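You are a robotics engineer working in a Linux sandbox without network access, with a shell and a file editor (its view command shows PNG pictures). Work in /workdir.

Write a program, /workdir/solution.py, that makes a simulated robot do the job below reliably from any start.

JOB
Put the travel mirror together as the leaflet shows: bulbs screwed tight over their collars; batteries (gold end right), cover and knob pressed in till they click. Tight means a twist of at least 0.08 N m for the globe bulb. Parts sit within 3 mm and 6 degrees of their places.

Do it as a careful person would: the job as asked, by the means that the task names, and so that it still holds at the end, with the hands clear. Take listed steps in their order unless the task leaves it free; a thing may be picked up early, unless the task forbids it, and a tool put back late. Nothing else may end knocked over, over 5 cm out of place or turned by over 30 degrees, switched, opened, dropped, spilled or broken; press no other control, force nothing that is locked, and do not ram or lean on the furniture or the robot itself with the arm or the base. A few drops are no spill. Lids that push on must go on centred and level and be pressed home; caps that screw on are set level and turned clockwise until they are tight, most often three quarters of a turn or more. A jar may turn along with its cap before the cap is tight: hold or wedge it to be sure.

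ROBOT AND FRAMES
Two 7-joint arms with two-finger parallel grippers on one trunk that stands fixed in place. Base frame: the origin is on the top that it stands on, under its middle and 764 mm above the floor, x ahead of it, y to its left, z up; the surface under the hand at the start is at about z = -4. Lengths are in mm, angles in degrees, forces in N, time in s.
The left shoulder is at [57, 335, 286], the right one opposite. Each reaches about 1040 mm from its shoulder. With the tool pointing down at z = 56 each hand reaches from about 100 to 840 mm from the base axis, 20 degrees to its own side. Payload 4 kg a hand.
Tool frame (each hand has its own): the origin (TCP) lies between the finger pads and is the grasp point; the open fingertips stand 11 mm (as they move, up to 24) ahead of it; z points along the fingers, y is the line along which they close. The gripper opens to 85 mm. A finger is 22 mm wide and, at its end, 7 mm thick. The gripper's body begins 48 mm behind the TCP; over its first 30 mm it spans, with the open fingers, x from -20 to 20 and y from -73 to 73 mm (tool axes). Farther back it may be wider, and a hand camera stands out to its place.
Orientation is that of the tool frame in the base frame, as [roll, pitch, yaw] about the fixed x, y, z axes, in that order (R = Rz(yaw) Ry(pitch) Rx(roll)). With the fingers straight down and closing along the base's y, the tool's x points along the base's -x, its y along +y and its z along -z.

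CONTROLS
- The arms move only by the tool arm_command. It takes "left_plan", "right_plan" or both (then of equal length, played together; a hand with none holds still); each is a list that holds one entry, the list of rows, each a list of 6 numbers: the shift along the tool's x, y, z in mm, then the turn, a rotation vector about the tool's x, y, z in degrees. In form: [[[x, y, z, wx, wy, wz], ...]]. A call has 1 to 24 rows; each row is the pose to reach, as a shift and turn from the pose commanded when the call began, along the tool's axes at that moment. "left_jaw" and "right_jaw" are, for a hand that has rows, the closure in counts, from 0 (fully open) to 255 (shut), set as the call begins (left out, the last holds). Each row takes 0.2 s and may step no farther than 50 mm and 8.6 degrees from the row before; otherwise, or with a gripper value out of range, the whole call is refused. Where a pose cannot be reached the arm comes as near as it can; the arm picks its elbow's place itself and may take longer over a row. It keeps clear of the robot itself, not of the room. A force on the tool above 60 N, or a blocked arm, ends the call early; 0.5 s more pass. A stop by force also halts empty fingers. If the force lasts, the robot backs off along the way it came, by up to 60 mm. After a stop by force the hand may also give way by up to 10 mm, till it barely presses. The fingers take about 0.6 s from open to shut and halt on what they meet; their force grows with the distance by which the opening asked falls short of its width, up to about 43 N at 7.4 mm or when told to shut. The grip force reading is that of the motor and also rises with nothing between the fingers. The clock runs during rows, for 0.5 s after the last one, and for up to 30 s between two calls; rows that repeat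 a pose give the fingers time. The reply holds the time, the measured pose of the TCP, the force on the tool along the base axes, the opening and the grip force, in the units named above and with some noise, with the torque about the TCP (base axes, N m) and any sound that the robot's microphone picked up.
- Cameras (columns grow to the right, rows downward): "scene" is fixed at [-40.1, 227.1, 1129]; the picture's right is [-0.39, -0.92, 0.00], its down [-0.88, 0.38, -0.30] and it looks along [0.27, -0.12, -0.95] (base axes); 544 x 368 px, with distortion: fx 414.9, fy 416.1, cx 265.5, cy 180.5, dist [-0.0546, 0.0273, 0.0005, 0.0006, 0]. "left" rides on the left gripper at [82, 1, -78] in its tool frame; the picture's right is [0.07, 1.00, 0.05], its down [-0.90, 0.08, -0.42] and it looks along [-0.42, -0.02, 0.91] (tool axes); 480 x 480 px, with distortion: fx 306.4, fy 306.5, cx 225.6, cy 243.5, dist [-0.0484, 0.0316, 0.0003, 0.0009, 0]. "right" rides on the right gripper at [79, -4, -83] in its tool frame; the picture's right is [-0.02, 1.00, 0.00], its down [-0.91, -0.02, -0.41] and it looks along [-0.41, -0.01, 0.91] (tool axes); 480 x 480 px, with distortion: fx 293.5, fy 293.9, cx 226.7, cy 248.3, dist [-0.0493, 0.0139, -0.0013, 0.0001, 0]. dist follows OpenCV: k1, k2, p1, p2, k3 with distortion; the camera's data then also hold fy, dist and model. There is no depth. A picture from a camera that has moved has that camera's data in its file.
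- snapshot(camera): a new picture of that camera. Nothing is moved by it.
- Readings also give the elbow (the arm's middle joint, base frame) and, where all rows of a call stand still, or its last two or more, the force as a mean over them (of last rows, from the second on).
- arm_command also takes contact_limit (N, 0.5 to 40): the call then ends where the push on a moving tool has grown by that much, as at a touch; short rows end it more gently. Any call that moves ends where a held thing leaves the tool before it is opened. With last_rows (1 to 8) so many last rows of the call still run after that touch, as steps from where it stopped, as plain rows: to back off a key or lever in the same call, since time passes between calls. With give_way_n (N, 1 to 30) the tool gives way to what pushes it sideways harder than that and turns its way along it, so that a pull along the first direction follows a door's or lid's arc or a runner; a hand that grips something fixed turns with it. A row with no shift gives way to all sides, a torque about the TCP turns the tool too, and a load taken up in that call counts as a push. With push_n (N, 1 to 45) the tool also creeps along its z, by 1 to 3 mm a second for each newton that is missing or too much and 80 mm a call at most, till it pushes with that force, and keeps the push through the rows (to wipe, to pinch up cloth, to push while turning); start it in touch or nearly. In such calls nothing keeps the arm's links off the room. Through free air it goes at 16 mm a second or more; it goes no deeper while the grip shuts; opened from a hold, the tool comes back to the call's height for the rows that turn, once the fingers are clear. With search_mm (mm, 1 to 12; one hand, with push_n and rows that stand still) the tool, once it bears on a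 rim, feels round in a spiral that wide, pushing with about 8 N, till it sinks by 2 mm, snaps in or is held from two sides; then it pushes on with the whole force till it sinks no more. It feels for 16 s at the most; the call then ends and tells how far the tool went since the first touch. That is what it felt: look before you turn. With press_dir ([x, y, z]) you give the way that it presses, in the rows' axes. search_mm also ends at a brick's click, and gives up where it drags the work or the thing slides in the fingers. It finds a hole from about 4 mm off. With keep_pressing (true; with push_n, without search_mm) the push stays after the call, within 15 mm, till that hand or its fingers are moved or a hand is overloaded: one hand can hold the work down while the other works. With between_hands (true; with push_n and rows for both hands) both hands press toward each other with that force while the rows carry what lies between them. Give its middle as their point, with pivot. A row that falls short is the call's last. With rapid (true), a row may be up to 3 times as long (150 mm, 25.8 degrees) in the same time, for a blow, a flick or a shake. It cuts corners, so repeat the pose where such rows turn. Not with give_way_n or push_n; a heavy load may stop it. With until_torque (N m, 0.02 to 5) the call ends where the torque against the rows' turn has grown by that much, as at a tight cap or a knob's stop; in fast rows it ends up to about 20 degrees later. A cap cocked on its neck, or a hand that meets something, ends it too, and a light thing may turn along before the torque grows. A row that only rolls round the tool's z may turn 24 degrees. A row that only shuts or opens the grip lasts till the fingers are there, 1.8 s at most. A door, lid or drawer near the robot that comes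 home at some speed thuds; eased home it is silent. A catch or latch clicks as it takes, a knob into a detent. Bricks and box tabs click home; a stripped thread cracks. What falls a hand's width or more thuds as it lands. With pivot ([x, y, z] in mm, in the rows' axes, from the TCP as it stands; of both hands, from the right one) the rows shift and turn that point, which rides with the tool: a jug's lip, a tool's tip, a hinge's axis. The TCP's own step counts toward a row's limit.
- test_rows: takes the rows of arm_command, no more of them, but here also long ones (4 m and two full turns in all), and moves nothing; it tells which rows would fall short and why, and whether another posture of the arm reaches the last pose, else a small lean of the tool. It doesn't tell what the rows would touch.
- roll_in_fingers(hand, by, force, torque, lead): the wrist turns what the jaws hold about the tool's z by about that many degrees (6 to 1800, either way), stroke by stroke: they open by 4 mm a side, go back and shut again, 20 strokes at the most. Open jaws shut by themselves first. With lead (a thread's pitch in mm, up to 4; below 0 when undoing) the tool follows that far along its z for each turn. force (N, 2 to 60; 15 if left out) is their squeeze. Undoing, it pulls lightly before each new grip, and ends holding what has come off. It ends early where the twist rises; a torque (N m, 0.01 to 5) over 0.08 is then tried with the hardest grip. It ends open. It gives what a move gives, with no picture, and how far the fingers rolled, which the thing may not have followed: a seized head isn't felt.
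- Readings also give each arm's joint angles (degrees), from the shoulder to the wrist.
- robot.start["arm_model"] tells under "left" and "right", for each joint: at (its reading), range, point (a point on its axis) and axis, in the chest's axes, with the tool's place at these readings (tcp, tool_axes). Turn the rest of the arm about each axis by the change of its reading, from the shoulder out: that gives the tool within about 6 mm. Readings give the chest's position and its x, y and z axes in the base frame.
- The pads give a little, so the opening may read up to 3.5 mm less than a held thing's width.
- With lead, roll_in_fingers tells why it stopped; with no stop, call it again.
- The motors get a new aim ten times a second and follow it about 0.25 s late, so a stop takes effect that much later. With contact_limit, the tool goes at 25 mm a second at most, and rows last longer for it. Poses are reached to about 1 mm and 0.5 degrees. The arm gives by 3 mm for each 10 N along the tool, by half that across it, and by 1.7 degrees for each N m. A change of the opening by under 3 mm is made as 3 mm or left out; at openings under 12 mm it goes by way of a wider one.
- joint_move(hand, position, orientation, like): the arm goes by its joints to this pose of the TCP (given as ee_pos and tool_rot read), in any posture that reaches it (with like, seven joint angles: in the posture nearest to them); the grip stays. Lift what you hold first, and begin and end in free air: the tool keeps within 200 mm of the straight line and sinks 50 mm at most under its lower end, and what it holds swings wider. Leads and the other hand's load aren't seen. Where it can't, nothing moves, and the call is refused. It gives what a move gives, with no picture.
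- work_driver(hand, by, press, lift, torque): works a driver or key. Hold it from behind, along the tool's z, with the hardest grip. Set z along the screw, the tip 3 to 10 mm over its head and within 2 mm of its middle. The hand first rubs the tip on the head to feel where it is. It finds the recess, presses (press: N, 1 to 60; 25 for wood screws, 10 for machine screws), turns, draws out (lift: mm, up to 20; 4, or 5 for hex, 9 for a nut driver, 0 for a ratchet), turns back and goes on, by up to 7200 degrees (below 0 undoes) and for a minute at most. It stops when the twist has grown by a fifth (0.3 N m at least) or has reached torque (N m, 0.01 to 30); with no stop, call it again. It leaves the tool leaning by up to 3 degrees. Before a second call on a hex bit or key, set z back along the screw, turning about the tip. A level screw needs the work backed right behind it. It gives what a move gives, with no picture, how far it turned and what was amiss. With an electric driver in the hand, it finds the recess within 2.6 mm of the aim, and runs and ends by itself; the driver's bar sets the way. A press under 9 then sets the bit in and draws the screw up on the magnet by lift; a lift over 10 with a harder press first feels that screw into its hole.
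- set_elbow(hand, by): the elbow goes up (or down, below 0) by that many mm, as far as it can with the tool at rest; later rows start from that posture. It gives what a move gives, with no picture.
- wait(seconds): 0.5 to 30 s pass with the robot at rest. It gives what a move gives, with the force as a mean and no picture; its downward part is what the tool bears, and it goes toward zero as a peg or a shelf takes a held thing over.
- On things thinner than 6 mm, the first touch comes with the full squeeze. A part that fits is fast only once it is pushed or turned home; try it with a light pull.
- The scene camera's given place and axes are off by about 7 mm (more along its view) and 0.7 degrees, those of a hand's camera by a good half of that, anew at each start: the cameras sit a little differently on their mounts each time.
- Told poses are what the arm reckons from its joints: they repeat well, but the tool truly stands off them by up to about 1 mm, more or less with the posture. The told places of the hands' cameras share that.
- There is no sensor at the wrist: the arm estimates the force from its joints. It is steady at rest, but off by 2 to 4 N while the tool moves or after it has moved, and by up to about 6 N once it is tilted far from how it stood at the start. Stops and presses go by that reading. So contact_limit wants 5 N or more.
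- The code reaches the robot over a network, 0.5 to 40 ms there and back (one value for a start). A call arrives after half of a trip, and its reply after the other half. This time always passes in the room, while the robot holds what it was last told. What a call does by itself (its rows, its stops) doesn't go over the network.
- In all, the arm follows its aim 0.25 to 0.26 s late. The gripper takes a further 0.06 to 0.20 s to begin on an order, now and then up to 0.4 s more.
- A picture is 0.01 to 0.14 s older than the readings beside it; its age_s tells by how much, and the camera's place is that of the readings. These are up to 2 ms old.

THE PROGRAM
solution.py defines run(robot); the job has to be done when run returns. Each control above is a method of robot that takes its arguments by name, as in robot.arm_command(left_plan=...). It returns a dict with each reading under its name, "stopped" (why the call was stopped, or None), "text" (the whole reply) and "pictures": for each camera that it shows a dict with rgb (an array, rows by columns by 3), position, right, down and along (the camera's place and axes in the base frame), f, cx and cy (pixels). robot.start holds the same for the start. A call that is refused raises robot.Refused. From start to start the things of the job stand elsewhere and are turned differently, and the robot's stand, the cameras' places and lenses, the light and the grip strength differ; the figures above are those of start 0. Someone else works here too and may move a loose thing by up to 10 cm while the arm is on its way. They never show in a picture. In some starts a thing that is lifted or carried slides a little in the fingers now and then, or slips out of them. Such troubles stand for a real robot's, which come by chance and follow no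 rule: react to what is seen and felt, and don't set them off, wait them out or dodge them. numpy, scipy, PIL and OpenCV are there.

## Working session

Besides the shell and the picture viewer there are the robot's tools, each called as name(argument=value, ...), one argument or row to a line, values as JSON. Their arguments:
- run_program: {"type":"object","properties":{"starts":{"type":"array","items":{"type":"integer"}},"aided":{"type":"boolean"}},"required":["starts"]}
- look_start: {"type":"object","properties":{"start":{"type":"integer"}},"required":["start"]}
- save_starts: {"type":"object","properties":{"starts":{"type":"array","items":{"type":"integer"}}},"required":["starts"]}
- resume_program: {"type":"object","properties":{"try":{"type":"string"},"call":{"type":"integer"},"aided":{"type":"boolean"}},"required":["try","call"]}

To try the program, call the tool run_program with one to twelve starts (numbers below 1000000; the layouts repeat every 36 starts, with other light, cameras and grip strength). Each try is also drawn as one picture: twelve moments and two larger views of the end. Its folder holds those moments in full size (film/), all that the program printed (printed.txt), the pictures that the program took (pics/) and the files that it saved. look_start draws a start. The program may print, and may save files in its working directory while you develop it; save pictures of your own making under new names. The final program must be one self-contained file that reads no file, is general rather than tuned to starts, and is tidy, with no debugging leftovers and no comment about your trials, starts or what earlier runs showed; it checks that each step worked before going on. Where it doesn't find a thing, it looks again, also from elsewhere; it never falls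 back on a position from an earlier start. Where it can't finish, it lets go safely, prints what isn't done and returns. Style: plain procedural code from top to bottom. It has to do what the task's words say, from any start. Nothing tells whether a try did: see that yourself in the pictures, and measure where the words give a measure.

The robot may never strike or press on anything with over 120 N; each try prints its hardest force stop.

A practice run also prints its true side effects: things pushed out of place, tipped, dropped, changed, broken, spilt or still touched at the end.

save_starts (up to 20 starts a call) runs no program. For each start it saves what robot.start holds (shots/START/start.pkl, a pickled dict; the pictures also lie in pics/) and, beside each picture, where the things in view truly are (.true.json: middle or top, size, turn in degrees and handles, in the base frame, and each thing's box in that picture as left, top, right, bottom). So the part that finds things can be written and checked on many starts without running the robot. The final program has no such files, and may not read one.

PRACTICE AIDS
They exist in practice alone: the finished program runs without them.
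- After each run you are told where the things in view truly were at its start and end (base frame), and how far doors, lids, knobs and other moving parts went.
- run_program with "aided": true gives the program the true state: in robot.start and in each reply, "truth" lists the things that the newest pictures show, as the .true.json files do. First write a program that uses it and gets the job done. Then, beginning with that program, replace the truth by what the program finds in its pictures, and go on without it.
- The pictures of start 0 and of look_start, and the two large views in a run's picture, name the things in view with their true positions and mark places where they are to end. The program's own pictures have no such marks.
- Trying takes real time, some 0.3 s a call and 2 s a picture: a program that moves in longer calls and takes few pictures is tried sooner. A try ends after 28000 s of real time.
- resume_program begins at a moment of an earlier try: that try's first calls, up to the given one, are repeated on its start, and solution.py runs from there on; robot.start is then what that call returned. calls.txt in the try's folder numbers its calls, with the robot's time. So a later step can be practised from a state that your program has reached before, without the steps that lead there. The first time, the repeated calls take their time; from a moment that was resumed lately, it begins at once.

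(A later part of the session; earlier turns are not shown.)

```bash
cd /workdir; wc -l dev/src/*; cat dev/src/10_head.py dev/src/15_kinds.py dev/src/20_world.py
```

```text
  163 dev/src/10_head.py
   50 dev/src/15_kinds.py
  138 dev/src/20_world.py
  183 dev/src/30_arm.py
  170 dev/src/40_vision.py
  260 dev/src/50_mirror.py
  310 dev/src/60_parts.py
  187 dev/src/70_plan.py
  226 dev/src/80_handle.py
  208 dev/src/90_job.py
   86 dev/src/95_dev.py
 1981 total
"""Puts the travel mirror together in the leaflet's order: batteries, cover, knob, collars, bulbs.

The mirror and the parts are found by fitting their outlines to the hand cameras' pictures.
Each part is measured before it is taken and again in the fingers, is set down by touch, and is
checked in its seat. Poses are 4 x 4 matrices in the base frame; units are mm, degrees and N.
"""
from types import SimpleNamespace

import cv2
import numpy as np
from numpy.linalg import inv, norm
from scipy.interpolate import RegularGridInterpolator
from scipy.ndimage import distance_transform_edt, label
from scipy.spatial.transform import Rotation

X, Y, Z = np.eye(3)
DOWN = np.diag([1.0, -1.0, -1.0, 1.0])

# The robot.
HANDS = ("left", "right")
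OUTWARD = {"left": 1, "right": -1}
UPPER_ARM, FOREARM, WRIST_TO_TCP = 420.8, 314.4, 309.5
FULL_OPENING = 85.0
STIFFNESS = 2.6  # N/mm along the tool
LOOSE_HOLD = 8  # the cost from which a hold is not good enough to fit a part with

# The kit, at scale 1 and in the mirror's frame: from the middle of its top face, x points to the
# right (the gold ends' way) and y toward the leaflet. The scale is measured.
MAT_LEVEL, TABLE_LEVEL, TRAY_LEVEL = -22.0, -31.2, -4.3
MAT = (-434, 430, -158.6, 180.6)
FRAME = (-160, 160, -133.8, 135.8)
GLASS = (-90, 90, -74.3, 122.7)
TRAY = (-351.8, -213, -56.7, 148.7)
SOCKETS = [(x, y) for x in (-126, 126) for y in (99, 31, -37)]
CRADLES = [(-114.7 + 57.8 * i, -106) for i in range(4)]
SHAFT = (128, -106)
THREAD_LEAD = 2.5
TIGHT = 0.25  # N m: well over the 0.08 that is asked for, and over the reading's drift
TRAY_HOLES = [(-282.4 + x, 46 + y) for x in (-37.5, 37.5) for y in (-75, 0, 75)]

# What the program knows at present; run() fills it.
S = SimpleNamespace()


# ---------------------------------------------------------------- geometry

def shift(offset):
    offset = np.asarray(offset, float)
    pose = np.zeros(offset.shape[:-1] + (4, 4)) + np.eye(4)
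    pose[..., :3, 3] = offset
    return pose


def turn(axis, degrees=1.0):
    vectors = np.multiply.outer(np.asarray(degrees, float), axis)
    matrices = Rotation.from_rotvec(vectors.reshape(-1, 3), degrees=True).as_matrix()
    pose = shift(0 * vectors)
    pose[..., :3, :3] = matrices.reshape(vectors.shape[:-1] + (3, 3))
    return pose


def nudge(values):
    return shift(values[:3]) @ turn(values[3:6])


def turned(pose, rotation):
    """The pose turned about its own origin by a rotation that is given in base axes."""
    return shift(spot(pose)) @ rotation @ shift(-spot(pose)) @ pose


def raised(pose, height):
    return shift(np.multiply.outer(height, Z)) @ pose


def spot(pose):
    return pose[..., :3, 3]


def apply(pose, points):
    return points @ np.swapaxes(pose[..., :3, :3], -1, -2) + pose[..., None, :3, 3]


def combined(*stacks):
    """Every product of one pose from each stack."""
    poses = np.eye(4)[None]
    for stack in stacks:
        poses = (poses[:, None] @ np.reshape(stack, (1, -1, 4, 4))).reshape(-1, 4, 4)
    return poses


def pose_gap(poses, other):
    """How far apart poses are; a degree counts as about 2.5 mm."""
    return norm((poses - other) @ np.diag([100, 100, 100, 1]), axis=(-2, -1))


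def turn_vector(pose):
    return Rotation.from_matrix(pose[..., :3, :3]).as_rotvec(degrees=True)


def unit(vectors):
    return vectors / (norm(vectors, axis=-1, keepdims=True) + 1e-9)


def dot(a, b):
    return (a * b).sum(-1)


def acos(cosine):
    return np.degrees(np.arccos(np.clip(cosine, -1, 1)))


def atan2(y, x):
    return np.degrees(np.arctan2(y, x))


def swing(start, end):
    """The shortest turn that takes one direction to another."""
    return turn(unit(np.cross(start, end)) * acos(dot(start, end))[..., None])


def box(x0, x1, y0, y1, z0, z1):
    return np.array([[x, y, z] for x in (x0, x1) for y in (y0, y1) for z in (z0, z1)], float)


def circle(radius, z, centre=(0, 0), count=36):
    angles = np.arange(count) * 2 * np.pi / count
    return np.c_[radius * np.cos(angles), radius * np.sin(angles), 0 * angles] + (*centre, z)


def lathe(profile, centre=(0, 0)):
    return np.concatenate([circle(radius, z, centre) for radius, z in profile])


def rectangle(x0, x1, y0, y1, z):
    corners = np.array([[x0, y0, z], [x1, y0, z], [x1, y1, z], [x0, y1, z]], float)
    return np.concatenate([np.linspace(a, b, int(norm(b - a) / 10) + 1, endpoint=False)
                           for a, b in zip(corners, np.roll(corners, -1, 0))])


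def on_mirror(x, y, z):
    return S.mirror @ shift(S.scale * np.array([x, y, z]))


def on_kit(x, y, z):
    """Like on_mirror, but for the mat, tray and leaflet, which stay if the mirror slides."""
    return S.kit @ shift(S.scale * np.array([x, y, z]))


def inside(area, frame, points):
    """How far the points lie inside an area of the kit; below 0 outside it."""
    x, y = np.moveaxis(apply(inv(frame), points)[..., :2] / S.scale, -1, 0)
    return np.min([x - area[0], area[1] - x, y - area[2], area[3] - y], axis=0)


def ground_level(points):
    """The height of the table, mat, tray or mirror under the points."""
    if S.kit is None:
        return 0 * points[..., 2]
    level = np.select([inside(FRAME, S.mirror, points) > 0, inside(TRAY, S.tray, points) > 0,
                       inside(MAT, S.kit, points) > 0], [0, TRAY_LEVEL, MAT_LEVEL], TABLE_LEVEL)
    return S.kit[2, 3] + S.scale * level


# ---------------------------------------------------------------- the parts

# A part's frame lies in its middle (a bulb's in its globe), with the axes of the mirror when it
# is fitted. width: across the grip; shape: see outline(); steps: cylinders (radius, from, to) and
# balls (x, y, z, radius) that cover it; seats: where it belongs on the mirror.
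GLOBE = [(20 * np.cos(a), 20 * np.sin(a)) for a in np.radians(np.arange(-85, 86, 10))]
BALL = [(lathe(GLOBE), 0, True)]
COVER = (-119.3, 119.3, -14.3, 14.3)
LONG = ("battery", "cover")
KINDS = {
    "battery": SimpleNamespace(
        width=14.0, least_share=0.45, seats=[(*cradle, 7.0) for cradle in CRADLES],
        shape=[(lathe([(6.9, -24.5), (6.9, 24.4)])[:, ::-1], 0, True)],
        steps=[(7, -25, 25)], balls=[(x, 0, 0, 8) for x in (-20, 0, 20)]),
    "cover": SimpleNamespace(
        width=28.6, least_share=0.85, seats=[(-28, -106, 9.7)],
        shape=[(rectangle(*COVER, 9.7), 0, False), (rectangle(*COVER, -9.7)[::-1], 0, False)],
        steps=[], balls=[(x, 0, 0, 16) for x in range(-110, 111, 20)]),
    "knob": SimpleNamespace(
        width=25.0, least_share=0.75, seats=[(*SHAFT, 8.3)],
        shape=[(lathe([(12.5, -8.3), (12.5, 8.6)]), 0, True), (circle(12.3, 8.6), 0, False)],
        steps=[(12.5, -8.3, 8.3)], balls=[(0, 0, 0, 14)]),
    "collar": SimpleNamespace(
        width=34.0, least_share=0.72, seats=[(*socket, 8.0) for socket in SOCKETS],
        shape=[(lathe([(16.6, -8), (16.6, 8)]), 0, True), (circle(16.6, 8), 0, False),
               (circle(11, 8), 0, False)],
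        steps=[(17, -8, 8)], balls=[(0, 0, 0, 17)]),
    "bulb": SimpleNamespace(
        width=40.0, least_share=0.62, seats=[(*socket, 37.2) for socket in SOCKETS],
        shape=[(lathe(GLOBE), 1, True), (lathe([(12.5, -22), (12.5, -15.6)]), 1, True),
               (lathe([(3, -36), (5.8, -33), (5.8, -22)]), 0, True)],
        steps=[(20, -10, 10), (17, -16, 16), (12.5, -22, 20), (6, -36, -22)],
        balls=[(0, 0, 0, 20), (0, 0, -28, 9)]),
}


def scaled(pose):
    return pose @ np.diag([S.scale, S.scale, S.scale, 1])


def surface(kind, poses):
    """Points that span a part at these poses."""
    return apply(scaled(poses), np.concatenate([points for points, _, _ in KINDS[kind].shape]))


def over_ground(kind, poses):
    points = surface(kind, poses)
    return (points[..., 2] - ground_level(points)).min(-1)


# ---------------------------------------------------------------- obstacles

def block(frame, x0, x1, y0, y1, z0, z1):
    """An obstacle is a box with rounded upright edges: its pose, half sizes and edge radius."""
    low, high = S.scale * np.array([[x0, y0, z0], [x1, y1, z1]])
    return frame @ shift((low + high) / 2), (high - low) / 2, 0.0


def column(frame, radius, z0, z1):
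    return frame @ shift(Z * (z0 + z1) / 2), np.array([0, 0, (z1 - z0) / 2]), radius


def part_obstacles(part):
    if part.kind == "cover":
        return [block(part.pose, *COVER, -9.7, 9.7)]
    frame = part.pose @ turn(Y, 90) if part.kind == "battery" else part.pose
    return [column(frame, *S.scale * np.array(step)) for step in KINDS[part.kind].steps]


def fittings():
    """The sockets and the cradles' ends."""
    return ([column(on_mirror(*socket, 0), 10.5, 0, 15.2) for socket in SOCKETS]
            + [block(S.mirror, x + side - 6, x + side + 6, y - 10.75, y + 10.75, 0, 9.4)
               for x, y in CRADLES for side in (-23, 23)])


def obstacles(skip=None):
    """Everything known that stands above the mat, but for one part."""
    found = [column(np.eye(4), 52, -20, 62), column(shift(90 * Z) @ turn(Y, -12), 28, 0, 1100),
             (shift([-12, 0, 85]), np.array([40, 0, 30]), 28)]
    for shoulder in S.shoulder.values():
        foot = shift([*shoulder[:2], 0])
        found += [column(foot, 50, 0, 220), column(foot, 72, 220, 345), (foot, np.array([52, 52, 6]), 0)]
    if S.kit is None:
        return found
    leaflet = on_kit(0, 0, TABLE_LEVEL) @ shift(192 * Y)
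    found += [block(S.tray, *TRAY, MAT_LEVEL, TRAY_LEVEL), block(S.mirror, *FRAME, MAT_LEVEL, 0),
              (leaflet @ turn(X, 60) @ shift([0, 50, -8]), np.array([212, 50, 10]), 0),
              (leaflet @ turn(X, 61.5) @ shift([0, 205, -12]), np.array([220, 110, 16]), 0),
              (leaflet @ shift([0, 150, 70]), np.array([212, 60, 70]), 0),
              column(on_mirror(*SHAFT, 0), 3, 0, 11), *fittings()]
    for part in S.parts:
        if part is not skip and part is not S.held:
            found += part_obstacles(part)
    return found


def distance(points, things):
    """From each point to the nearest of these obstacles; below 0 inside one."""
    flat = points.reshape(-1, 3)
    nearest = np.full(len(flat), 100.0)
    for frame, half, radius in things:
        local = (flat - spot(frame)) @ frame[:3, :3]
        across, along, up = (abs(local) - half).T
        side = np.hypot(np.maximum(across, 0), np.maximum(along, 0)) - radius
        side += np.minimum(np.maximum(across, along), 0)
        outer = np.hypot(np.maximum(side, 0), np.maximum(up, 0))
        nearest = np.minimum(nearest, outer + np.minimum(np.maximum(side, up), 0))
    return nearest.reshape(points.shape[:-1])


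def fingertip(opening):
    """How far the fingertips stand ahead of the TCP."""
    return np.sqrt(57.15 ** 2 - (opening / 2 - 6) ** 2) - 32.85


def finger_points(opening, side):
    tip, pad = fingertip(opening), opening / 2
    profile = [(pad, tip), (pad + 7, tip), (pad + 13, tip - 8), (pad + 13, tip - 20),
               (pad + 16, tip - 32), (pad, tip - 37), (pad + 32, tip - 42)]
    return np.array([[x, side * y, z] for y, z in profile for x in (-11, 0, 11)])


def hand_balls(opening):
    """Balls (x, y, z, radius) in the tool frame that cover the gripper, camera and wrist."""
    balls = [(0, 0, -96, 42), (0, 0, -135, 44), (0, 0, -175, 44), (0, 0, -215, 44), (0, 0, -265, 50),
             (0, 0, -310, 56), (84, 0, -97, 27), (55, 0, -105, 24), (-40, 0, -94, 26), (0, 0, -66, 22)]
    for side in (-1, 1):
        balls += [(60, side * 30, -148, 30), (0, side * 52, -72, 26), (0, side * 28, -66, 22),
                  (0, side * (opening / 2 + 19), fingertip(opening) - 52, 18)]
        balls += [(*point, 0) for point in finger_points(opening, side)]
    return np.array(balls, float)


def posture(hand, tools):
    """The joint angles for these tool poses with the elbow up, and how well they are in reach."""
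    along = tools[..., :3, 2]
    wrist = spot(tools) - WRIST_TO_TCP * along
    arm = wrist - S.shoulder[hand]
    span, bearing, ahead = norm(arm, axis=-1), atan2(arm[..., 1], arm[..., 0]), unit(arm * (X + Y))
    j2 = acos(arm[..., 2] / span) - acos((UPPER_ARM ** 2 + span ** 2 - FOREARM ** 2) / (2 * UPPER_ARM * span))
    j4 = 180 - acos((UPPER_ARM ** 2 + FOREARM ** 2 - span ** 2) / (2 * UPPER_ARM * FOREARM))
    lean = np.radians(j2)[..., None]
    elbow = S.shoulder[hand] + UPPER_ARM * (np.sin(lean) * ahead + np.cos(lean) * Z)
    forearm, across = unit(wrist - elbow), np.cross(Z, ahead)
    hinge = unit(np.cross(forearm, along))
    j5 = atan2(dot(np.cross(across, hinge), forearm), dot(across, hinge))
    j6 = acos(dot(forearm, along))
    j7 = atan2(-dot(hinge, tools[..., :3, 0]), -dot(hinge, tools[..., :3, 1]))
    sign = OUTWARD[hand]
    joints = np.stack([-sign * bearing, j2, 0 * j2, j4, sign * j5, j6, sign * j7], -1)
    spare = np.min([span - 248, 729 - span, 2 * (108 - j6), 2 * (88 + sign * bearing),
                    2 * (165 - sign * bearing)], axis=0)
    return SimpleNamespace(joints=joints, spare=spare, elbow=elbow, wrist=wrist)


def robot_balls(hand, tools, opening):
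    """The middles and radii of balls that cover the hand and arm at each tool pose."""
    balls, arm = hand_balls(opening), posture(hand, tools)
    links = [arm.elbow + share * (end - arm.elbow)
             for end in (arm.wrist, S.shoulder[hand]) for share in (0.1, 0.35, 0.6)]
    middles = np.concatenate([apply(tools, balls[:, :3]), np.stack(links, -2)], -2)
    return middles, np.r_[balls[:, 3], np.full(len(links), 62.0)]


def pose_cost(hand, tools, opening, skip=None):
    """How awkward each tool pose is; infinite where it is out of reach or would touch something."""
    arm = posture(hand, tools)
    roll = abs(arm.joints[:, 6])
    cost = np.maximum(1 - arm.spare / 60, 0) * 3 + np.maximum(roll - 115, 0) / 15
    cost += (arm.joints[:, 4] / 60) ** 2 + np.maximum(15 - arm.joints[:, 5], 0) / 3
    cost += np.clip(3 - arm.joints[:, 1] / 4, 0, 3)
    from_other_shoulder = 0.9 * arm.wrist + 0.1 * arm.elbow - S.shoulder[hand] * [1, -1, 1]
    cost += np.interp(norm(from_other_shoulder, axis=1), [140, 190], [14, 0])
    possible = (arm.spare > 0) & (roll < 158) & (tools[:, 2, 2] < -0.2)
    for refused in S.refused[hand]:
        cost += 25 * (pose_gap(tools, refused) < 60)
    cost[~possible] = np.inf
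    if possible.any():
        middles, radii = robot_balls(hand, tools[possible], opening)
        room = (distance(middles, obstacles(skip)) - radii).min(1)
        doubt = (S.unknown(middles) - radii).min(1)
        above = (middles[..., 2] - radii - ground_level(middles)).min(1)
        cost[possible] += np.where((room > 0.5) & (above > 0.5),
                                   np.maximum(8 - room, 0) / 2 + np.interp(doubt, [-200, -10, 5, 25], [150, 40, 6, 0]), np.inf)
    return cost
```

```bash
cd /workdir; cat dev/src/50_mirror.py dev/src/60_parts.py
```

```text
# ---------------------------------------------------------------- finding the mirror

def mirror_shape(with_frame):
    """The mirror's dark fittings, as far as no fitted part hides them, and its long edges."""
    shape = []
    for socket, collar, bulb in zip(SOCKETS, KINDS["collar"].seats, KINDS["bulb"].seats):
        if collar in free_seats("collar"):
            shape += [(lathe([(10.5, 0), (10.5, 15.2)], socket), -1, True)]
        elif bulb in free_seats("bulb"):
            shape += [(circle(11.1, 15.6, socket), -1, False)]
    for x, y, z in KINDS["battery"].seats if free_seats("cover") else []:
        shape += [(box(x + side * 12, x + side * 29, y - 10.75, y + 10.75, 0, 9.4), -1, True) for side in (-1, 1)]
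        middle = box(-13, 13, -7.3, 7.3, -z, 1 - z) if (x, y, z) in free_seats("battery") else KINDS["battery"].shape[0][0]
        shape += [(middle + (x, y, z), -1, True)]
    if with_frame:
        shape += [(rectangle(*FRAME, -1.8), 1, False), (rectangle(*GLASS, 2.5), -1, False)]
    return shape


def plan_view(picture, middle, half, step):
    """The picture laid on a level square: its points, their colours and whether they are seen."""
    ticks = np.arange(-half, half + 0.1, step)
    points = middle + ticks[None, :, None] * X + ticks[:, None, None] * Y
    pixels = project(picture, points)
    return points, sample(picture.rgb, pixels), is_clear(picture, pixels)


def mirror_guesses(picture, middle, half, step):
    """Poses at which the picture is most like a white frame with dark fittings, the best first."""
    points, colours, seen = plan_view(picture, middle, half, step)
    light = np.log(colours.min(2) + 20)
    light = np.where(seen, light - np.median(light[seen]), 0).astype(np.float32)
    ticks = np.arange(-(240 // step), 240 // step + 1) * step
    grid = (ticks[None, :, None] * X + ticks[:, None, None] * Y) / S.scale
    guesses = []
    for yaw in range(0, 360, 3):
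        x, y, _ = np.moveaxis(apply(turn(Z, -yaw), grid), -1, 0)
        beyond = np.maximum(abs(x) - FRAME[1], abs(y - 1) - 135)
        socket = np.min([np.hypot(x - a, y - b) for a, b in SOCKETS], axis=0) - 10
        cradle = np.maximum(abs(x + 28) - 116, abs(y + 106) - 8)
        white = (beyond < -2) & (socket > 4) & (cradle > 6) & (np.maximum(abs(x) - 94, abs(y - 24) - 102) > 0)
        pairs = [(socket < 0, white & (socket < 16)), (cradle < 0, white & (cradle < 18)),
                 (abs(beyond - 10) < 8, white & (beyond > -16))]
        contrasts = [cv2.filter2D(light, -1, bright / bright.sum() - dark / dark.sum()) for dark, bright in pairs]
        score = np.prod(np.maximum(contrasts, 0), axis=0)
        guesses.append((score.max(), shift(points.reshape(-1, 3)[score.argmax()]) @ turn(Z, yaw)))
    return [pose for _, pose in sorted(guesses, key=lambda guess: -guess[0])]


def views_of(hand, point, span):
    """Tool poses from which the hand's camera has the point in its clear part, and their costs."""
    leans = np.r_[np.eye(4)[None], turn(circle(1, 0, count=8), [18, 34, 50]).reshape(-1, 4, 4)]
    cameras = combined(shift(point), leans, turn(Z, np.arange(0, 360, 30)), shift(Z * span) @ DOWN @ turn(X, -9))
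    tools = cameras @ inv(S.mount[hand])
    slant = acos((cameras[:, 2, 3] - point[2]) / span)
    cost = pose_cost(hand, tools, FULL_OPENING) + slant / 8
    middles, radii = robot_balls(hand, tools, FULL_OPENING)
    cost[(np.minimum(distance(middles, obstacles()), S.unknown(middles)) - radii).min(1) < 25] = np.inf
    return tools, cost + 20 * hidden(np.broadcast_to(point, (len(tools), 3)), spot(cameras))


def hidden(points, eyes):
    """Whether something tall stands between each point and its eye."""
    way = points[..., None, :] + unit(eyes - points)[..., None, :] * np.arange(70, 300, 6)[:, None]
    tall = [thing for thing in obstacles() if norm(thing[1]) > 45]
    return (distance(way, tall) < 4).any(-1)


def look_at(point, span, hand=None, roll=None, not_from=()):
    """Takes a picture of the point from about that far away, if possible with that hand and wrist roll."""
    choices = []
    for other, stretch in [(other, stretch) for other in HANDS for stretch in (1, 1.25, 1.6)]:
        if S.held and other != S.working or min([cost for cost, _, _ in choices] + [99]) < 30 * (stretch - 1):
            continue
        tools, cost = views_of(other, point, span * stretch)
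        wanted = reading(other, "joint angles")[6] if roll is None else roll
        cost += abs(posture(other, tools).joints[:, 6] - wanted) / (120 if roll is None else 12)
        cost += 1.5 * (other != S.working) + 60 * (hand not in (None, other)) + 30 * (stretch - 1)
        for camera in not_from:
            cost += 12 * np.maximum(1 - acos(unit(spot(tools @ S.mount[other]) - point) @ unit(spot(camera) - point)) / 36, 0)
        choices += [(cost[i], other, tools[i]) for i in np.argsort(cost)[:2] if np.isfinite(cost[i])]
    for _, other, tool in sorted(choices, key=lambda choice: choice[0])[:5]:
        if attempt(travel, other, tool, None if S.held else FULL_OPENING):
            return photograph(other)
    raise RuntimeError("no hand can look at that place")


def calibrate(hand, pictures):
    """Fits the mirror's pose and scale together with how the camera sits on the hand."""
    pads = [(np.array([[-11, y, -20], [-11, y, 11], [8, y, 11]]), -1, True) for y in (-42.65, 42.65)]

    def eye(values):
        return S.eye[hand] @ nudge(values)

    def mirror(values):
        return S.mirror @ shift(values[6:9]) @ turn(Z, values[9])

    def mirror_view(k, picture):
        def placing(values):
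            arm_error, size = shift(values[11 + 3 * k:14 + 3 * k]), np.diag([*[S.scale + values[10]] * 3, 1])
            return inv(picture.told @ eye(values)) @ arm_error @ mirror(values) @ size
        return picture, mirror_shape(False), placing

    def pad_views(offset):
        wholes = [SimpleNamespace(**{**vars(picture), "clear": np.ones_like(picture.clear)}) for picture in pictures]
        return [(whole, pads, lambda values: inv(S.mount[hand] @ eye(values) @ offset)) for whole in wholes]

    views = [mirror_view(k, picture) for k, picture in enumerate(pictures)]
    spreads = np.r_[[4] * 3, [0.5] * 3, [10] * 3, 3, 0.04, [0.3] * 3 * len(pictures)]
    values, shares = fit(views, spreads, (14, 11, 9, 7, 5, 3))
    log("calibrate", hand, values[:11], values[-1], shares)  #dev
    if np.median(shares) < 0.6:
        return False
    S.eye[hand], S.mirror, S.scale = eye(values), mirror(values), S.scale + values[10]
    # Seen from above, a higher camera looks like a lower mirror: the finger pads tell them apart.
    offsets = shift(np.outer(np.arange(-16, 17, 2), [0, -0.17, 1]))
    offset = max(offsets, key=lambda offset: fit(pad_views(offset), [1, 1, 0.02, 0.01, 0.01, 0.01], (5, 3, 2))[1].sum())
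    S.eye[hand], S.mirror = S.eye[hand] @ offset, raised(S.mirror, -offset[2, 3])
    values, shares = fit(views + pad_views(np.eye(4)), spreads, (6, 4, 3, 2, 2))
    log("calibrate", hand, float(offset[2, 3]), values[:11], values[-1], shares)  #dev
    S.eye[hand], S.mirror, S.scale = eye(values), mirror(values), S.scale + values[10]
    S.kit = S.tray = S.mirror
    log("mirror", spot(S.mirror), float(atan2(S.mirror[1, 0], S.mirror[0, 0])), float(S.scale * 320))  #dev
    return shares[:len(views)].min() > 0.75 and np.median(shares[len(views):]) > 0.4


def settle_on_mirror(picture, guess, height_spread):
    """The mirror's pose near a rough guess, and the share of its outline that the picture confirms."""
    def mirror(values):
        return guess @ shift(values[:3]) @ turn(Z, values[3])

    view = picture, mirror_shape(True), lambda values: inv(viewpoint(picture)) @ scaled(mirror(values))
    values, shares = fit([view], [10, 10, height_spread, 3], (12, 9, 6, 4, 3))
    log("settle", values, shares)  #dev
    return mirror(values), shares[0]


def set_mirror(pose):
    S.mirror = pose
    for part in S.parts:
        if part.seat:
            part.pose = raised(on_mirror(*part.seat), part.proud)


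def follow_mirror(picture, seat):
    """Refines the mirror's pose near a seat. False if the picture doesn't show it where expected."""
    picture = without(picture, [part for part in S.parts if part.seat and part.kind in ("cover", "knob", "bulb")])
    to_camera, start, pivot = inv(viewpoint(picture)), S.mirror, shift(S.scale * np.array(seat))

    def mirror(values):
        return start @ pivot @ shift(values[:3]) @ turn(Z, values[3]) @ inv(pivot)

    for with_frame, spreads, reaches in ((True, [2, 2, 0.3, 0.5], (9, 6, 4, 3)), (False, [0.5, 0.5, 0.15, 0.1], (3, 2, 2))):
        view = picture, mirror_shape(with_frame), lambda values: to_camera @ scaled(mirror(values))
        values, shares = fit([view], spreads, reaches)
        log("  follow", values, shares)  #dev
        if with_frame and shares[0] < 0.5:
            return False
        start = mirror(values)
    set_mirror(start)
    return True


def find_mirror_again():
    picture = look_at(spot(S.mirror), 380, S.working)
    pose, share = settle_on_mirror(picture, S.mirror, 0.3)
    if share < 0.7:
        pose, share = settle_on_mirror(picture, mirror_guesses(picture, spot(S.mirror), 300, 3)[0], 0.3)
    if share < 0.5:
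        raise RuntimeError("the mirror is not where it was")
    set_mirror(pose)


def follow_tray(picture):
    """Refines the tray's pose from the holes that the picture shows."""
    shape = [(circle(7.5, TRAY_LEVEL, hole), -1, False) for hole in TRAY_HOLES]
    to_camera, pivot = inv(viewpoint(picture)), shift(S.scale * np.r_[np.mean(TRAY_HOLES, 0), 0])

    def tray(values):
        return S.tray @ pivot @ shift(values[:3]) @ turn(Z, values[3]) @ inv(pivot)

    picture = without(picture, loose("bulb"))
    values, shares = fit([(picture, shape, lambda values: to_camera @ scaled(tray(values)))], [2, 2, 0.1, 1], (8, 5, 3, 2))
    log("  tray", values, shares)  #dev
    if shares[0] > 0.6:
        S.tray = tray(values)


def map_space(pictures):
    """Maps the tall things beside the mat: the space that pictures show as dark, or that lies far off unseen."""
    cell = 12
    axes = [np.arange(low, high, cell) for low, high in ((-300, 1100), (-1100, 1100), (0, 420))]
    cells = np.stack(np.meshgrid(*axes, indexing="ij"), -1).astype(float)
    possible = likely = cells[..., 2] < 280
    if S.kit is not None:
        x, y, z = np.moveaxis(apply(inv(scaled(S.kit)), cells), -1, 0)
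        possible, likely = (abs(x) > 350) & (y > MAT[2]) & (z < 235), abs(x) > (520 if pictures else 0)
    for picture in pictures:
        points, colours, seen = ground_view(picture, 0)
        table = np.median(colours[seen & (inside(MAT, S.kit, points) > -90)].max(1))
        dark = picture.clear * (picture.rgb.max(2) < 0.66 * table)
        for operation, size in ((cv2.MORPH_CLOSE, 15), (cv2.MORPH_OPEN, 7)):
            dark = cv2.morphologyEx(dark, operation, np.ones((size, size), np.uint8))
        _, labels, stats, _ = cv2.connectedComponentsWithStats(dark)
        light = ((labels == 0) | (stats[labels, cv2.CC_STAT_AREA] < 2000)).astype(np.uint8)
        local = apply(inv(viewpoint(picture)), cells[possible])
        pixels = through_lens(picture, local)
        margin = sample(cv2.distanceTransform(light, cv2.DIST_L2, 5), pixels) * local[:, 2] / picture.focal[0]
        likely[possible] |= is_clear(picture, pixels)
        possible[possible] = (margin < cell / 2) | ~is_clear(picture, pixels)
    bodies = label(possible & likely)[0]
    log("bodies", np.sort(np.bincount(bodies.ravel()))[::-1][1:7])  #dev
    taken = (bodies > 0) & (np.bincount(bodies.ravel())[bodies] > 500)
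    room = cell * (distance_transform_edt(~taken) - distance_transform_edt(taken) + taken)
    S.unknown = RegularGridInterpolator(axes, room, bounds_error=False, fill_value=100)


def find_mirror(x, y):
    """Looks down on that place from high above, and then straight at what seems to be the mirror."""
    guess = shift([x, y, 26])
    for span, half in ((490, 420), (430, 150)):
        picture = look_at(spot(guess), span)
        guess = mirror_guesses(picture, spot(guess), half, 3)[0]
    pose, share = settle_on_mirror(picture, guess, 10)
    if share < 0.5 or is_clear(picture, project(picture, apply(scaled(pose), rectangle(*FRAME, 0)))).mean() < 0.7:
        raise RuntimeError("the mirror is not there")
    S.kit = S.tray = S.mirror = pose


def measure_mirror():
    """Lets each hand look at the mirror from several sides, and sets all cameras right by it."""
    for hand in sorted(HANDS, key=lambda hand: hand != S.working):
        for span in (300, 350, 270):
            shots = []
            for roll in (-100, 100, 0):
                shots.append(look_at(spot(on_mirror(0, -10, 0)), span, hand, roll, [shot.told for shot in shots]))
            if all(shot.camera == hand for shot in shots) and calibrate(hand, shots):
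                break
        else:
            raise RuntimeError(f"the {hand} camera does not show the mirror clearly")
    view = S.overview, mirror_shape(True), lambda values: inv(S.overview.told @ nudge(values)) @ scaled(S.mirror)
    S.eye["scene"] = nudge(fit([view], [7, 7, 10, 0.7, 0.7, 0.7], (12, 9, 6, 4, 3, 2))[0])


def survey():
    """Looks over each half of the mat: from high up for tall things, then closer for the parts."""
    def look_over(pictures, side, places, span):
        for x, y in places:
            attempt(lambda: pictures.append(look_at(spot(on_kit(side * x, y, MAT_LEVEL)), span)))
        map_space(high + low)

    high, low = [], []
    for side in sorted((-1, 1), key=lambda side: norm(spot(on_kit(side, 0, 0)) - S.shoulder[S.working])):
        look_over(high, side, [(470, -70), (540, 90), (470, 260)], 460)
        look_over(low, side, [(390, 120), (390, -180), (130, -215), (130, 130)], 340)
    dump("survey", pictures=high + low, space=S.unknown)  #dev
    for picture in low:
        scan(picture)


# ---------------------------------------------------------------- finding the parts

def along_edges(picture, pixels, normals):
    """Near 1 where the picture has an edge with that normal, near 0 or below elsewhere."""
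    x, y = normals[..., 0], normals[..., 1]
    return dot(sample(picture.grain, pixels), np.stack([x * x - y * y, 2 * x * y], -1))


def ring_score(picture, middles, first, second):
    """How well circles with these middles and radius vectors lie on edges."""
    at = project(picture, middles).astype(np.float32)
    a, b = (project(picture, middles + radius).astype(np.float32) - at for radius in (first, second))
    return np.mean([-along_edges(picture, at + a * x + b * y, unit(b * x - a * y))
                    for x, y, _ in circle(1, 0, count=20).astype(np.float32)], axis=0)


def peaks(score, least, most):
    """The grid places of the highest local maxima."""
    score = score.astype(np.float32)
    places = np.argwhere((score > least) & (score == cv2.dilate(score, np.ones((9, 9), np.uint8))))
    return sorted(map(tuple, places), key=lambda place: -score[place])[:most]
< truncated lines 282-288 >
...   points = eye + np.outer((levels + height * S.scale - eye[2]) / (point[2] - eye[2]), point - eye)
    return points[np.argmax(ground_level(points) >= levels - 0.1)]


def ground_view(picture, height):
    """The plan view of what the picture shows about that high over the mat."""
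    eye = viewpoint(picture)
    level = S.kit[2, 3] + S.scale * (MAT_LEVEL + height)
    span = (level - eye[2, 3]) / min(eye[2, 2], -0.5)
    middle = (spot(eye) + span * eye[:3, 2]) * (X + Y) + level * Z
    return plan_view(picture, middle, min(span, 340), 2)


def round_guesses(picture, kind):
    radius, height = KINDS[kind].width / 2 * S.scale, {"bulb": 24, "collar": 13, "knob": 15}[kind]
    points, colours, seen = ground_view(picture, height)
    middles, score = points[seen], np.zeros(seen.shape)
    if kind == "bulb":
        sight = unit(middles - spot(viewpoint(picture)))
        first = unit(np.cross(sight, Y))
        score[seen] = ring_score(picture, middles, radius * first, radius * np.cross(sight, first))
        return [shift(resting(picture, points[place], 20)) for place in peaks(score, 0.42, 10)]
    radii = [radius, 11.1 * S.scale] if kind == "collar" else [radius]
    score[seen] = np.mean([ring_score(picture, middles, r * X, r * Y) for r in radii], axis=0)
    return [shift(resting(picture, points[place], 16) - 8 * S.scale * Z) for place in peaks(score, 0.42, 20)]


def battery_guesses(picture):
    points, colours, seen = ground_view(picture, 7)
    blueness = np.log((picture.rgb[..., 2] + 15) / (picture.rgb[..., 0] + 15))
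    plan = sample(cv2.GaussianBlur(blueness, (0, 0), 2), project(picture, points))
    trials = combined(turn(Z, np.arange(0, 360, 10)), shift(np.outer(np.arange(-6, 25, 2), X)))
    blue, gold = (S.scale * box(a, b, -3, 3, 1, 2) for a, b in ((-21, 3), (11, 21)))
    guesses = []
    for place in peaks((plan - np.median(plan[seen])) * seen, 0.35, 14):
        poses = shift(resting(picture, points[place], 7)) @ trials
        at_blue, at_gold = (sample(blueness, project(picture, apply(poses, end))) for end in (blue, gold))
        contrast = (at_blue.mean(1) - at_gold.mean(1)) * (at_blue.mean(1) > 0)
        if contrast.max() > 0.7:
            poses = combined(poses[np.argsort(-contrast)[:12]], shift(np.outer([-1.5, 0, 1.5], Y)))
            guesses.append(max(poses, key=lambda pose: edge_votes(picture, KINDS["battery"].shape, pose)[1].sum()))
    return guesses


def cover_guesses(picture):
    points, colours, seen = ground_view(picture, 16)
    light, guesses = np.log(colours.min(2) + 20), []
    middle = np.array(seen.shape) / 2
    for yaw in np.arange(0, 180, 2.0):
        rotation = cv2.getRotationMatrix2D(middle, yaw, 1)
        rows, known = (cv2.blur(cv2.warpAffine(image, rotation, seen.shape), (3, 1))
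                       for image in (light, seen.astype(np.float32)))
        ridge = cv2.erode(rows, np.ones((9, 1))) - np.maximum(np.roll(rows, 10, 0), np.roll(rows, -10, 0))
        votes = np.clip(ridge / 0.08 - 1, -1, 1) * (cv2.erode(known, np.ones((21, 1))) > 0.99)
        score = cv2.blur(votes, (int(119 * S.scale), 3), borderType=cv2.BORDER_CONSTANT)
        place = cv2.invertAffineTransform(rotation) @ [*cv2.minMaxLoc(score)[3], 1]
        top = resting(picture, points[0, 0] + 2 * np.r_[place, 0], 19.4)
        guesses.append((score.max(), shift(top - 9.7 * S.scale * Z) @ turn(Z, yaw)))
    return [pose for score, pose in sorted(guesses, key=lambda guess: -guess[0])[:3] if score > 0.4]


def adjust(kind, pose, pictures, spreads, reaches=(4, 3, 2, 2), shape=None):
    """Fits a part's pose to the pictures; the spreads are along and about the base axes."""
    def moved(values):
        return shift(values[:3]) @ turned(pose, turn(values[3:6]))

    def view(picture):
        to_camera = inv(viewpoint(picture))
        return picture, shape or KINDS[kind].shape, lambda values: to_camera @ scaled(moved(values))

    values, shares = fit([view(picture) for picture in pictures], spreads, reaches)
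    return moved(values), shares


def edge_votes(picture, shape, pose):
    """The points of a shape's outline, and for each from 0 to 1 how surely an edge runs there."""
    placing = inv(viewpoint(picture)) @ scaled(pose)
    points, normals, shades = outline(picture, shape, placing)
    pixels = through_lens(picture, apply(placing, points))
    _, strength = nearest_edges(picture, pixels, normals, shades, 2)
    return points, np.maximum(along_edges(picture, pixels, normals), 0) * strength / (strength + 4)


def bulb_direction(globe, pictures):
    """The pose of a bulb whose globe is known: its base points where the pictures show one."""
    def evidence(pose, picture):
        points, votes = edge_votes(picture, KINDS["bulb"].shape, pose)
        sight = unit(spot(globe - viewpoint(picture)))
        metal = points[:, 2] < -22.1
        counted = points[:, 2] > -32.5
        if pose[:3, 2] @ sight > 0.8:  # seen against the globe, the metal base has to look dark
            disc = apply(scaled(globe @ swing(-Z, sight)), circle(14, 0))
            base = apply(scaled(pose), lathe([(4, -25), (4, -31)]))
            white, dark = (np.median(sample(picture.rgb, project(picture, area))) for area in (disc, base))
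            counted = metal | (norm(points, axis=1) < 20.01)
            votes = np.where(metal & (dark > 0.7 * white), -0.5, votes)
        return (votes - np.where(metal, 0.15, 0.25))[counted].sum()

    def score(pose):
        return sum(evidence(pose, picture) for picture in pictures)

    def at_rest(heading):
        """The poses with the base that way: sunk to the ground, and level if it has room for that."""
        poses = globe @ turn(Z, heading) @ turn(Y, np.arange(120, 65, -2))
        sunk = np.argmax(np.r_[over_ground("bulb", poses[1:]) < min(over_ground("bulb", poses[0]), 0) - 2, True])
        return poses[[sunk, min(sunk, 15)]]

    lying = max((pose for heading in range(0, 360, 10) for pose in at_rest(heading)), key=score)
    heading = atan2(lying[1, 2], lying[0, 2])
    lying = max((pose for change in range(-6, 7, 2) for pose in at_rest(heading + change)), key=score)
    in_hole = norm(spot(tray_holes() - globe)[:, :2], axis=1).min() < 4.5
    if (in_hole or over_ground("bulb", globe) > -4) and score(lying) < 1.15 * score(globe):
        return globe
    wedged = max(combined(globe, turn(Z, np.arange(0, 360, 20)), turn(Y, [67, 90, 112, 140, 165])), key=score)
    wedged = max(combined(wedged, turn(X, np.arange(-10, 11, 5)), turn(Y, np.arange(-12, 13, 6))), key=score)
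    log("  direction", float(acos(lying[2, 2])), float(acos(wedged[2, 2])), float(score(wedged) / score(lying)))  #dev
    return wedged if score(wedged) > 1.07 * score(lying) else lying


def tray_holes():
    """The poses of bulbs that stand in the tray."""
    return S.tray @ shift(S.scale * np.array([(*hole, TRAY_LEVEL + 21.6) for hole in TRAY_HOLES]))


def confirm(kind, pose, picture):
    """Fits a guess to one picture. Returns the pose and the share of its outline that is there."""
    reaches = np.array([4, 3, 2, 2]) * np.sqrt(picture.focal[0] / norm(spot(pose - viewpoint(picture))))
    shape = KINDS[kind].shape[:1] if kind == "bulb" else None
    spreads = {"bulb": [3, 3, 2, 0.01, 0.01, 0.01], "cover": [6, 6, 6, 2, 2, 6]}.get(kind, [3, 3, 2, 8, 8, 6])
    pose, shares = adjust(kind, pose, [picture], spreads, reaches, shape)
    return pose, shares[0]


def in_view(picture, kind, pose):
    points = apply(scaled(pose), KINDS[kind].shape[0][0])
    eye = spot(viewpoint(picture))
    return (is_clear(picture, project(picture, points)).mean() > (0.6 if kind == "cover" else 0.85)
            and unit(eye - spot(pose))[2] > 0.55 and not hidden(spot(pose), eye))


def loose(kind=None):
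    return [part for part in S.parts if part.seat is None and kind in (None, part.kind)]


def free_seats(kind):
    return [seat for seat in KINDS[kind].seats if all(part.seat != seat for part in S.parts)]


def forget(part):
    S.parts = [other for other in S.parts if other is not part]


def new_part(kind, pose, share, picture):
    return SimpleNamespace(kind=kind, pose=pose, share=share, span=norm(spot(pose - viewpoint(picture))),
                           seat=None, proud=0, done=False, failures=0, grips=[])


def on_its_side(part):
    return part.kind in ("collar", "knob") and part.pose[2, 2] < 0.7


def sightings(picture):
    """The loose parts that one picture shows."""
    found = []
    for kind in filter(free_seats, KINDS):
        finder = {"battery": battery_guesses, "cover": cover_guesses}.get(kind)
        for guess in finder(picture) if finder else round_guesses(picture, kind):
            pose, share = confirm(kind, guess, picture)
            if share > KINDS[kind].least_share and in_view(picture, kind, pose):
                if kind in LONG or distance(spot(pose), fittings()) > 9 or kind != "knob" and share > 0.88:
                    found.append(new_part(kind, pose, share, picture))
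    taken = [thing for part in S.parts if part.seat for thing in part_obstacles(part)]
    kept = []
    for part in sorted(found, key=lambda part: 0.25 * (part.kind == "knob") - part.share):
        if distance(spot(part.pose), taken) > 3:
            kept.append(part)
            taken += part_obstacles(part)
    return kept


def scan(picture):
    """Brings the list of loose parts up to date with a picture."""
    missed = loose()
    for seen in sightings(picture):
        same = [part for part in missed if norm(spot(part.pose - seen.pose)) < (60 if seen.kind == "cover" else 18)]
        known = next((part for part in same if part.kind == seen.kind), None)
        missed = [part for part in missed if part is not known]
        worth, moved = seen.share - seen.span / 500, known and norm(spot(known.pose - seen.pose)) > 6
        if same and worth < max(part.share - part.span / 500 for part in same) and not (moved and seen.span < 330):
            continue
        if seen.kind == "bulb":
            seen.pose = bulb_direction(shift(spot(seen.pose)), [picture])
        if known:
            known.pose, known.share, known.span = seen.pose, seen.share, seen.span
        else:
            S.parts.append(seen)
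    for part in missed:
        near = norm(spot(part.pose - viewpoint(picture))) < 290
        if near and in_view(picture, part.kind, part.pose) and not on_its_side(part):
            if confirm(part.kind, part.pose, picture)[1] < KINDS[part.kind].least_share - 0.1:
                forget(part)
    log("parts", *(f"{p.kind[:3]}{spot(p.pose)[:2].round().astype(int).tolist()}".replace(" ", "") for p in loose()))  #dev


def on_an_edge(part):
    """Whether the part lies at a step in the ground."""
    return np.ptp(ground_level(surface(part.kind, shift(circle(5, 0, count=4)) @ part.pose))) > 1


def settled(kind, poses, picture):
    """The poses, moved along the picture's line of sight until they rest on the ground."""
    for _ in range(2):
        sight = spot(poses - viewpoint(picture))
        poses = shift(-sight * (over_ground(kind, poses) / sight[:, 2])[:, None]) @ poses
    return poses


def measure(part, pictures):
    """Refines a loose part's pose from close pictures. Returns the share of its outline that they show.

    From a single picture, the part is taken to rest level on the ground.
    """
    kind, pose = part.kind, part.pose
    sight = spot(pose - viewpoint(pictures[0]))
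    spin = 5 * (kind in LONG) + 0.01

    def best_fit(starts, spreads, shape=None):
        return max((adjust(kind, start, pictures, spreads, (7, 5, 3, 2), shape) for start in starts),
                   key=lambda result: result[1].mean())

    if kind == "bulb":
        starts = shift(spot(pose) + np.outer([0, 8, -8, 16], sight / sight[2]))
        pose, shares = best_fit(starts[:1] if len(pictures) == 1 else starts, [3, 3, 3, 0.01, 0.01, 0.01], BALL)
        pose = bulb_direction(pose, pictures)
    else:
        level = shift(spot(pose)) @ turn(Z, atan2(pose[1, 0], pose[0, 0]))
        heights = np.unique(ground_level(surface(kind, level))) + S.scale * KINDS[kind].seats[0][2] - pose[2, 3]
        beside = shift(np.outer([0, -3.5, 3.5] if kind == "battery" else [0], Y))
        starts = combined(shift(np.outer(heights, sight / sight[2])) @ level, beside)
        pose, shares = best_fit(starts, [2, 2, 0.02, 0.01, 0.01, spin])
        if len(pictures) > 1:
            tilts = {"battery": turn(Y, [0, -12, 12, -24, 24]), "cover": turn(Y, [0, -4, 4, -8, 8])}.get(
                kind, turn(circle(22, 0, count=8)))
            starts = [part.pose, *settled(kind, level @ tilts, pictures[0])] if shares.mean() < 0.9 else [part.pose]
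            free, free_shares = best_fit(starts, [3, 3, 3, 6, 6, 6])
            log("  free fit", float(over_ground(kind, free)), float(acos(free[2, 2])), free_shares, "flat", shares)  #dev
            if free_shares.mean() > shares.mean() + (0.08 if on_an_edge(part) or free[2, 2] < 0.9 else 0.2):
                pose, shares = free, free_shares
        if kind == "battery":
            pose = shift(spot(pose)) @ turn(Z, atan2(pose[1, 0], pose[0, 0])) @ turn(Y, acos(pose[2, 0]) - 90)
    lowest = ground_level(surface(kind, pose)).min() + S.scale * min(KINDS[kind].seats[0][2], 20)
    log("  measured", kind, spot(pose), float(acos(pose[2, 2])), shares, off_truth(kind, pose))  #dev
    if shares[-1] > 0.4:
        part.pose = raised(pose, max(lowest - pose[2, 3], 0))
    return shares[-1]


def changed_spots():
    """Where the scene camera shows a small thing that it didn't show at first, the plainest first."""
    def detail(rgb):
        return cv2.GaussianBlur(abs(rgb - cv2.medianBlur(rgb.astype(np.uint8), 21)).mean(2), (0, 0), 3)

    now = without(photograph("scene"), S.parts)
    now.clear &= S.overview.clear
    change = cv2.GaussianBlur(abs(now.rgb - S.overview.rgb).mean(2), (0, 0), 3)
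    points, _, seen = plan_view(now, spot(on_kit(0, 0, MAT_LEVEL + 12)), 750, 4)
    score = sample(change * (detail(now.rgb) > detail(S.overview.rgb)), project(now, points)) * seen
    log("changed", *(f"{points[place][:2].round()} {score[place]:.1f}" for place in peaks(score, 5, 12)))  #dev
    return [resting(now, points[place], 15) for place in peaks(score, 9, 6)]


def side_pose(kind, point, pictures):
    """The best pose for a collar or knob on its side near the point, and its share of the outline."""
    ticks = np.arange(-12, 13, 6)
    spots = np.array([point + (x, y, 0) for x in ticks for y in ticks])
    spots[:, 2] = ground_level(spots) + S.scale * KINDS[kind].width / 2
    fits = [adjust(kind, start, pictures, [3, 3, 0.5, 0.01, 0.01, 8], (6, 3, 2))
            for start in combined(shift(spots), turn(Z, np.arange(0, 360, 24)), turn(Y, 90))]
    pose, shares = max(fits, key=lambda result: result[1].mean())
    log("  on its side", spot(pose), pose[:3, 2], shares, off_truth(kind, pose))  #dev
    return pose, shares.mean()
```

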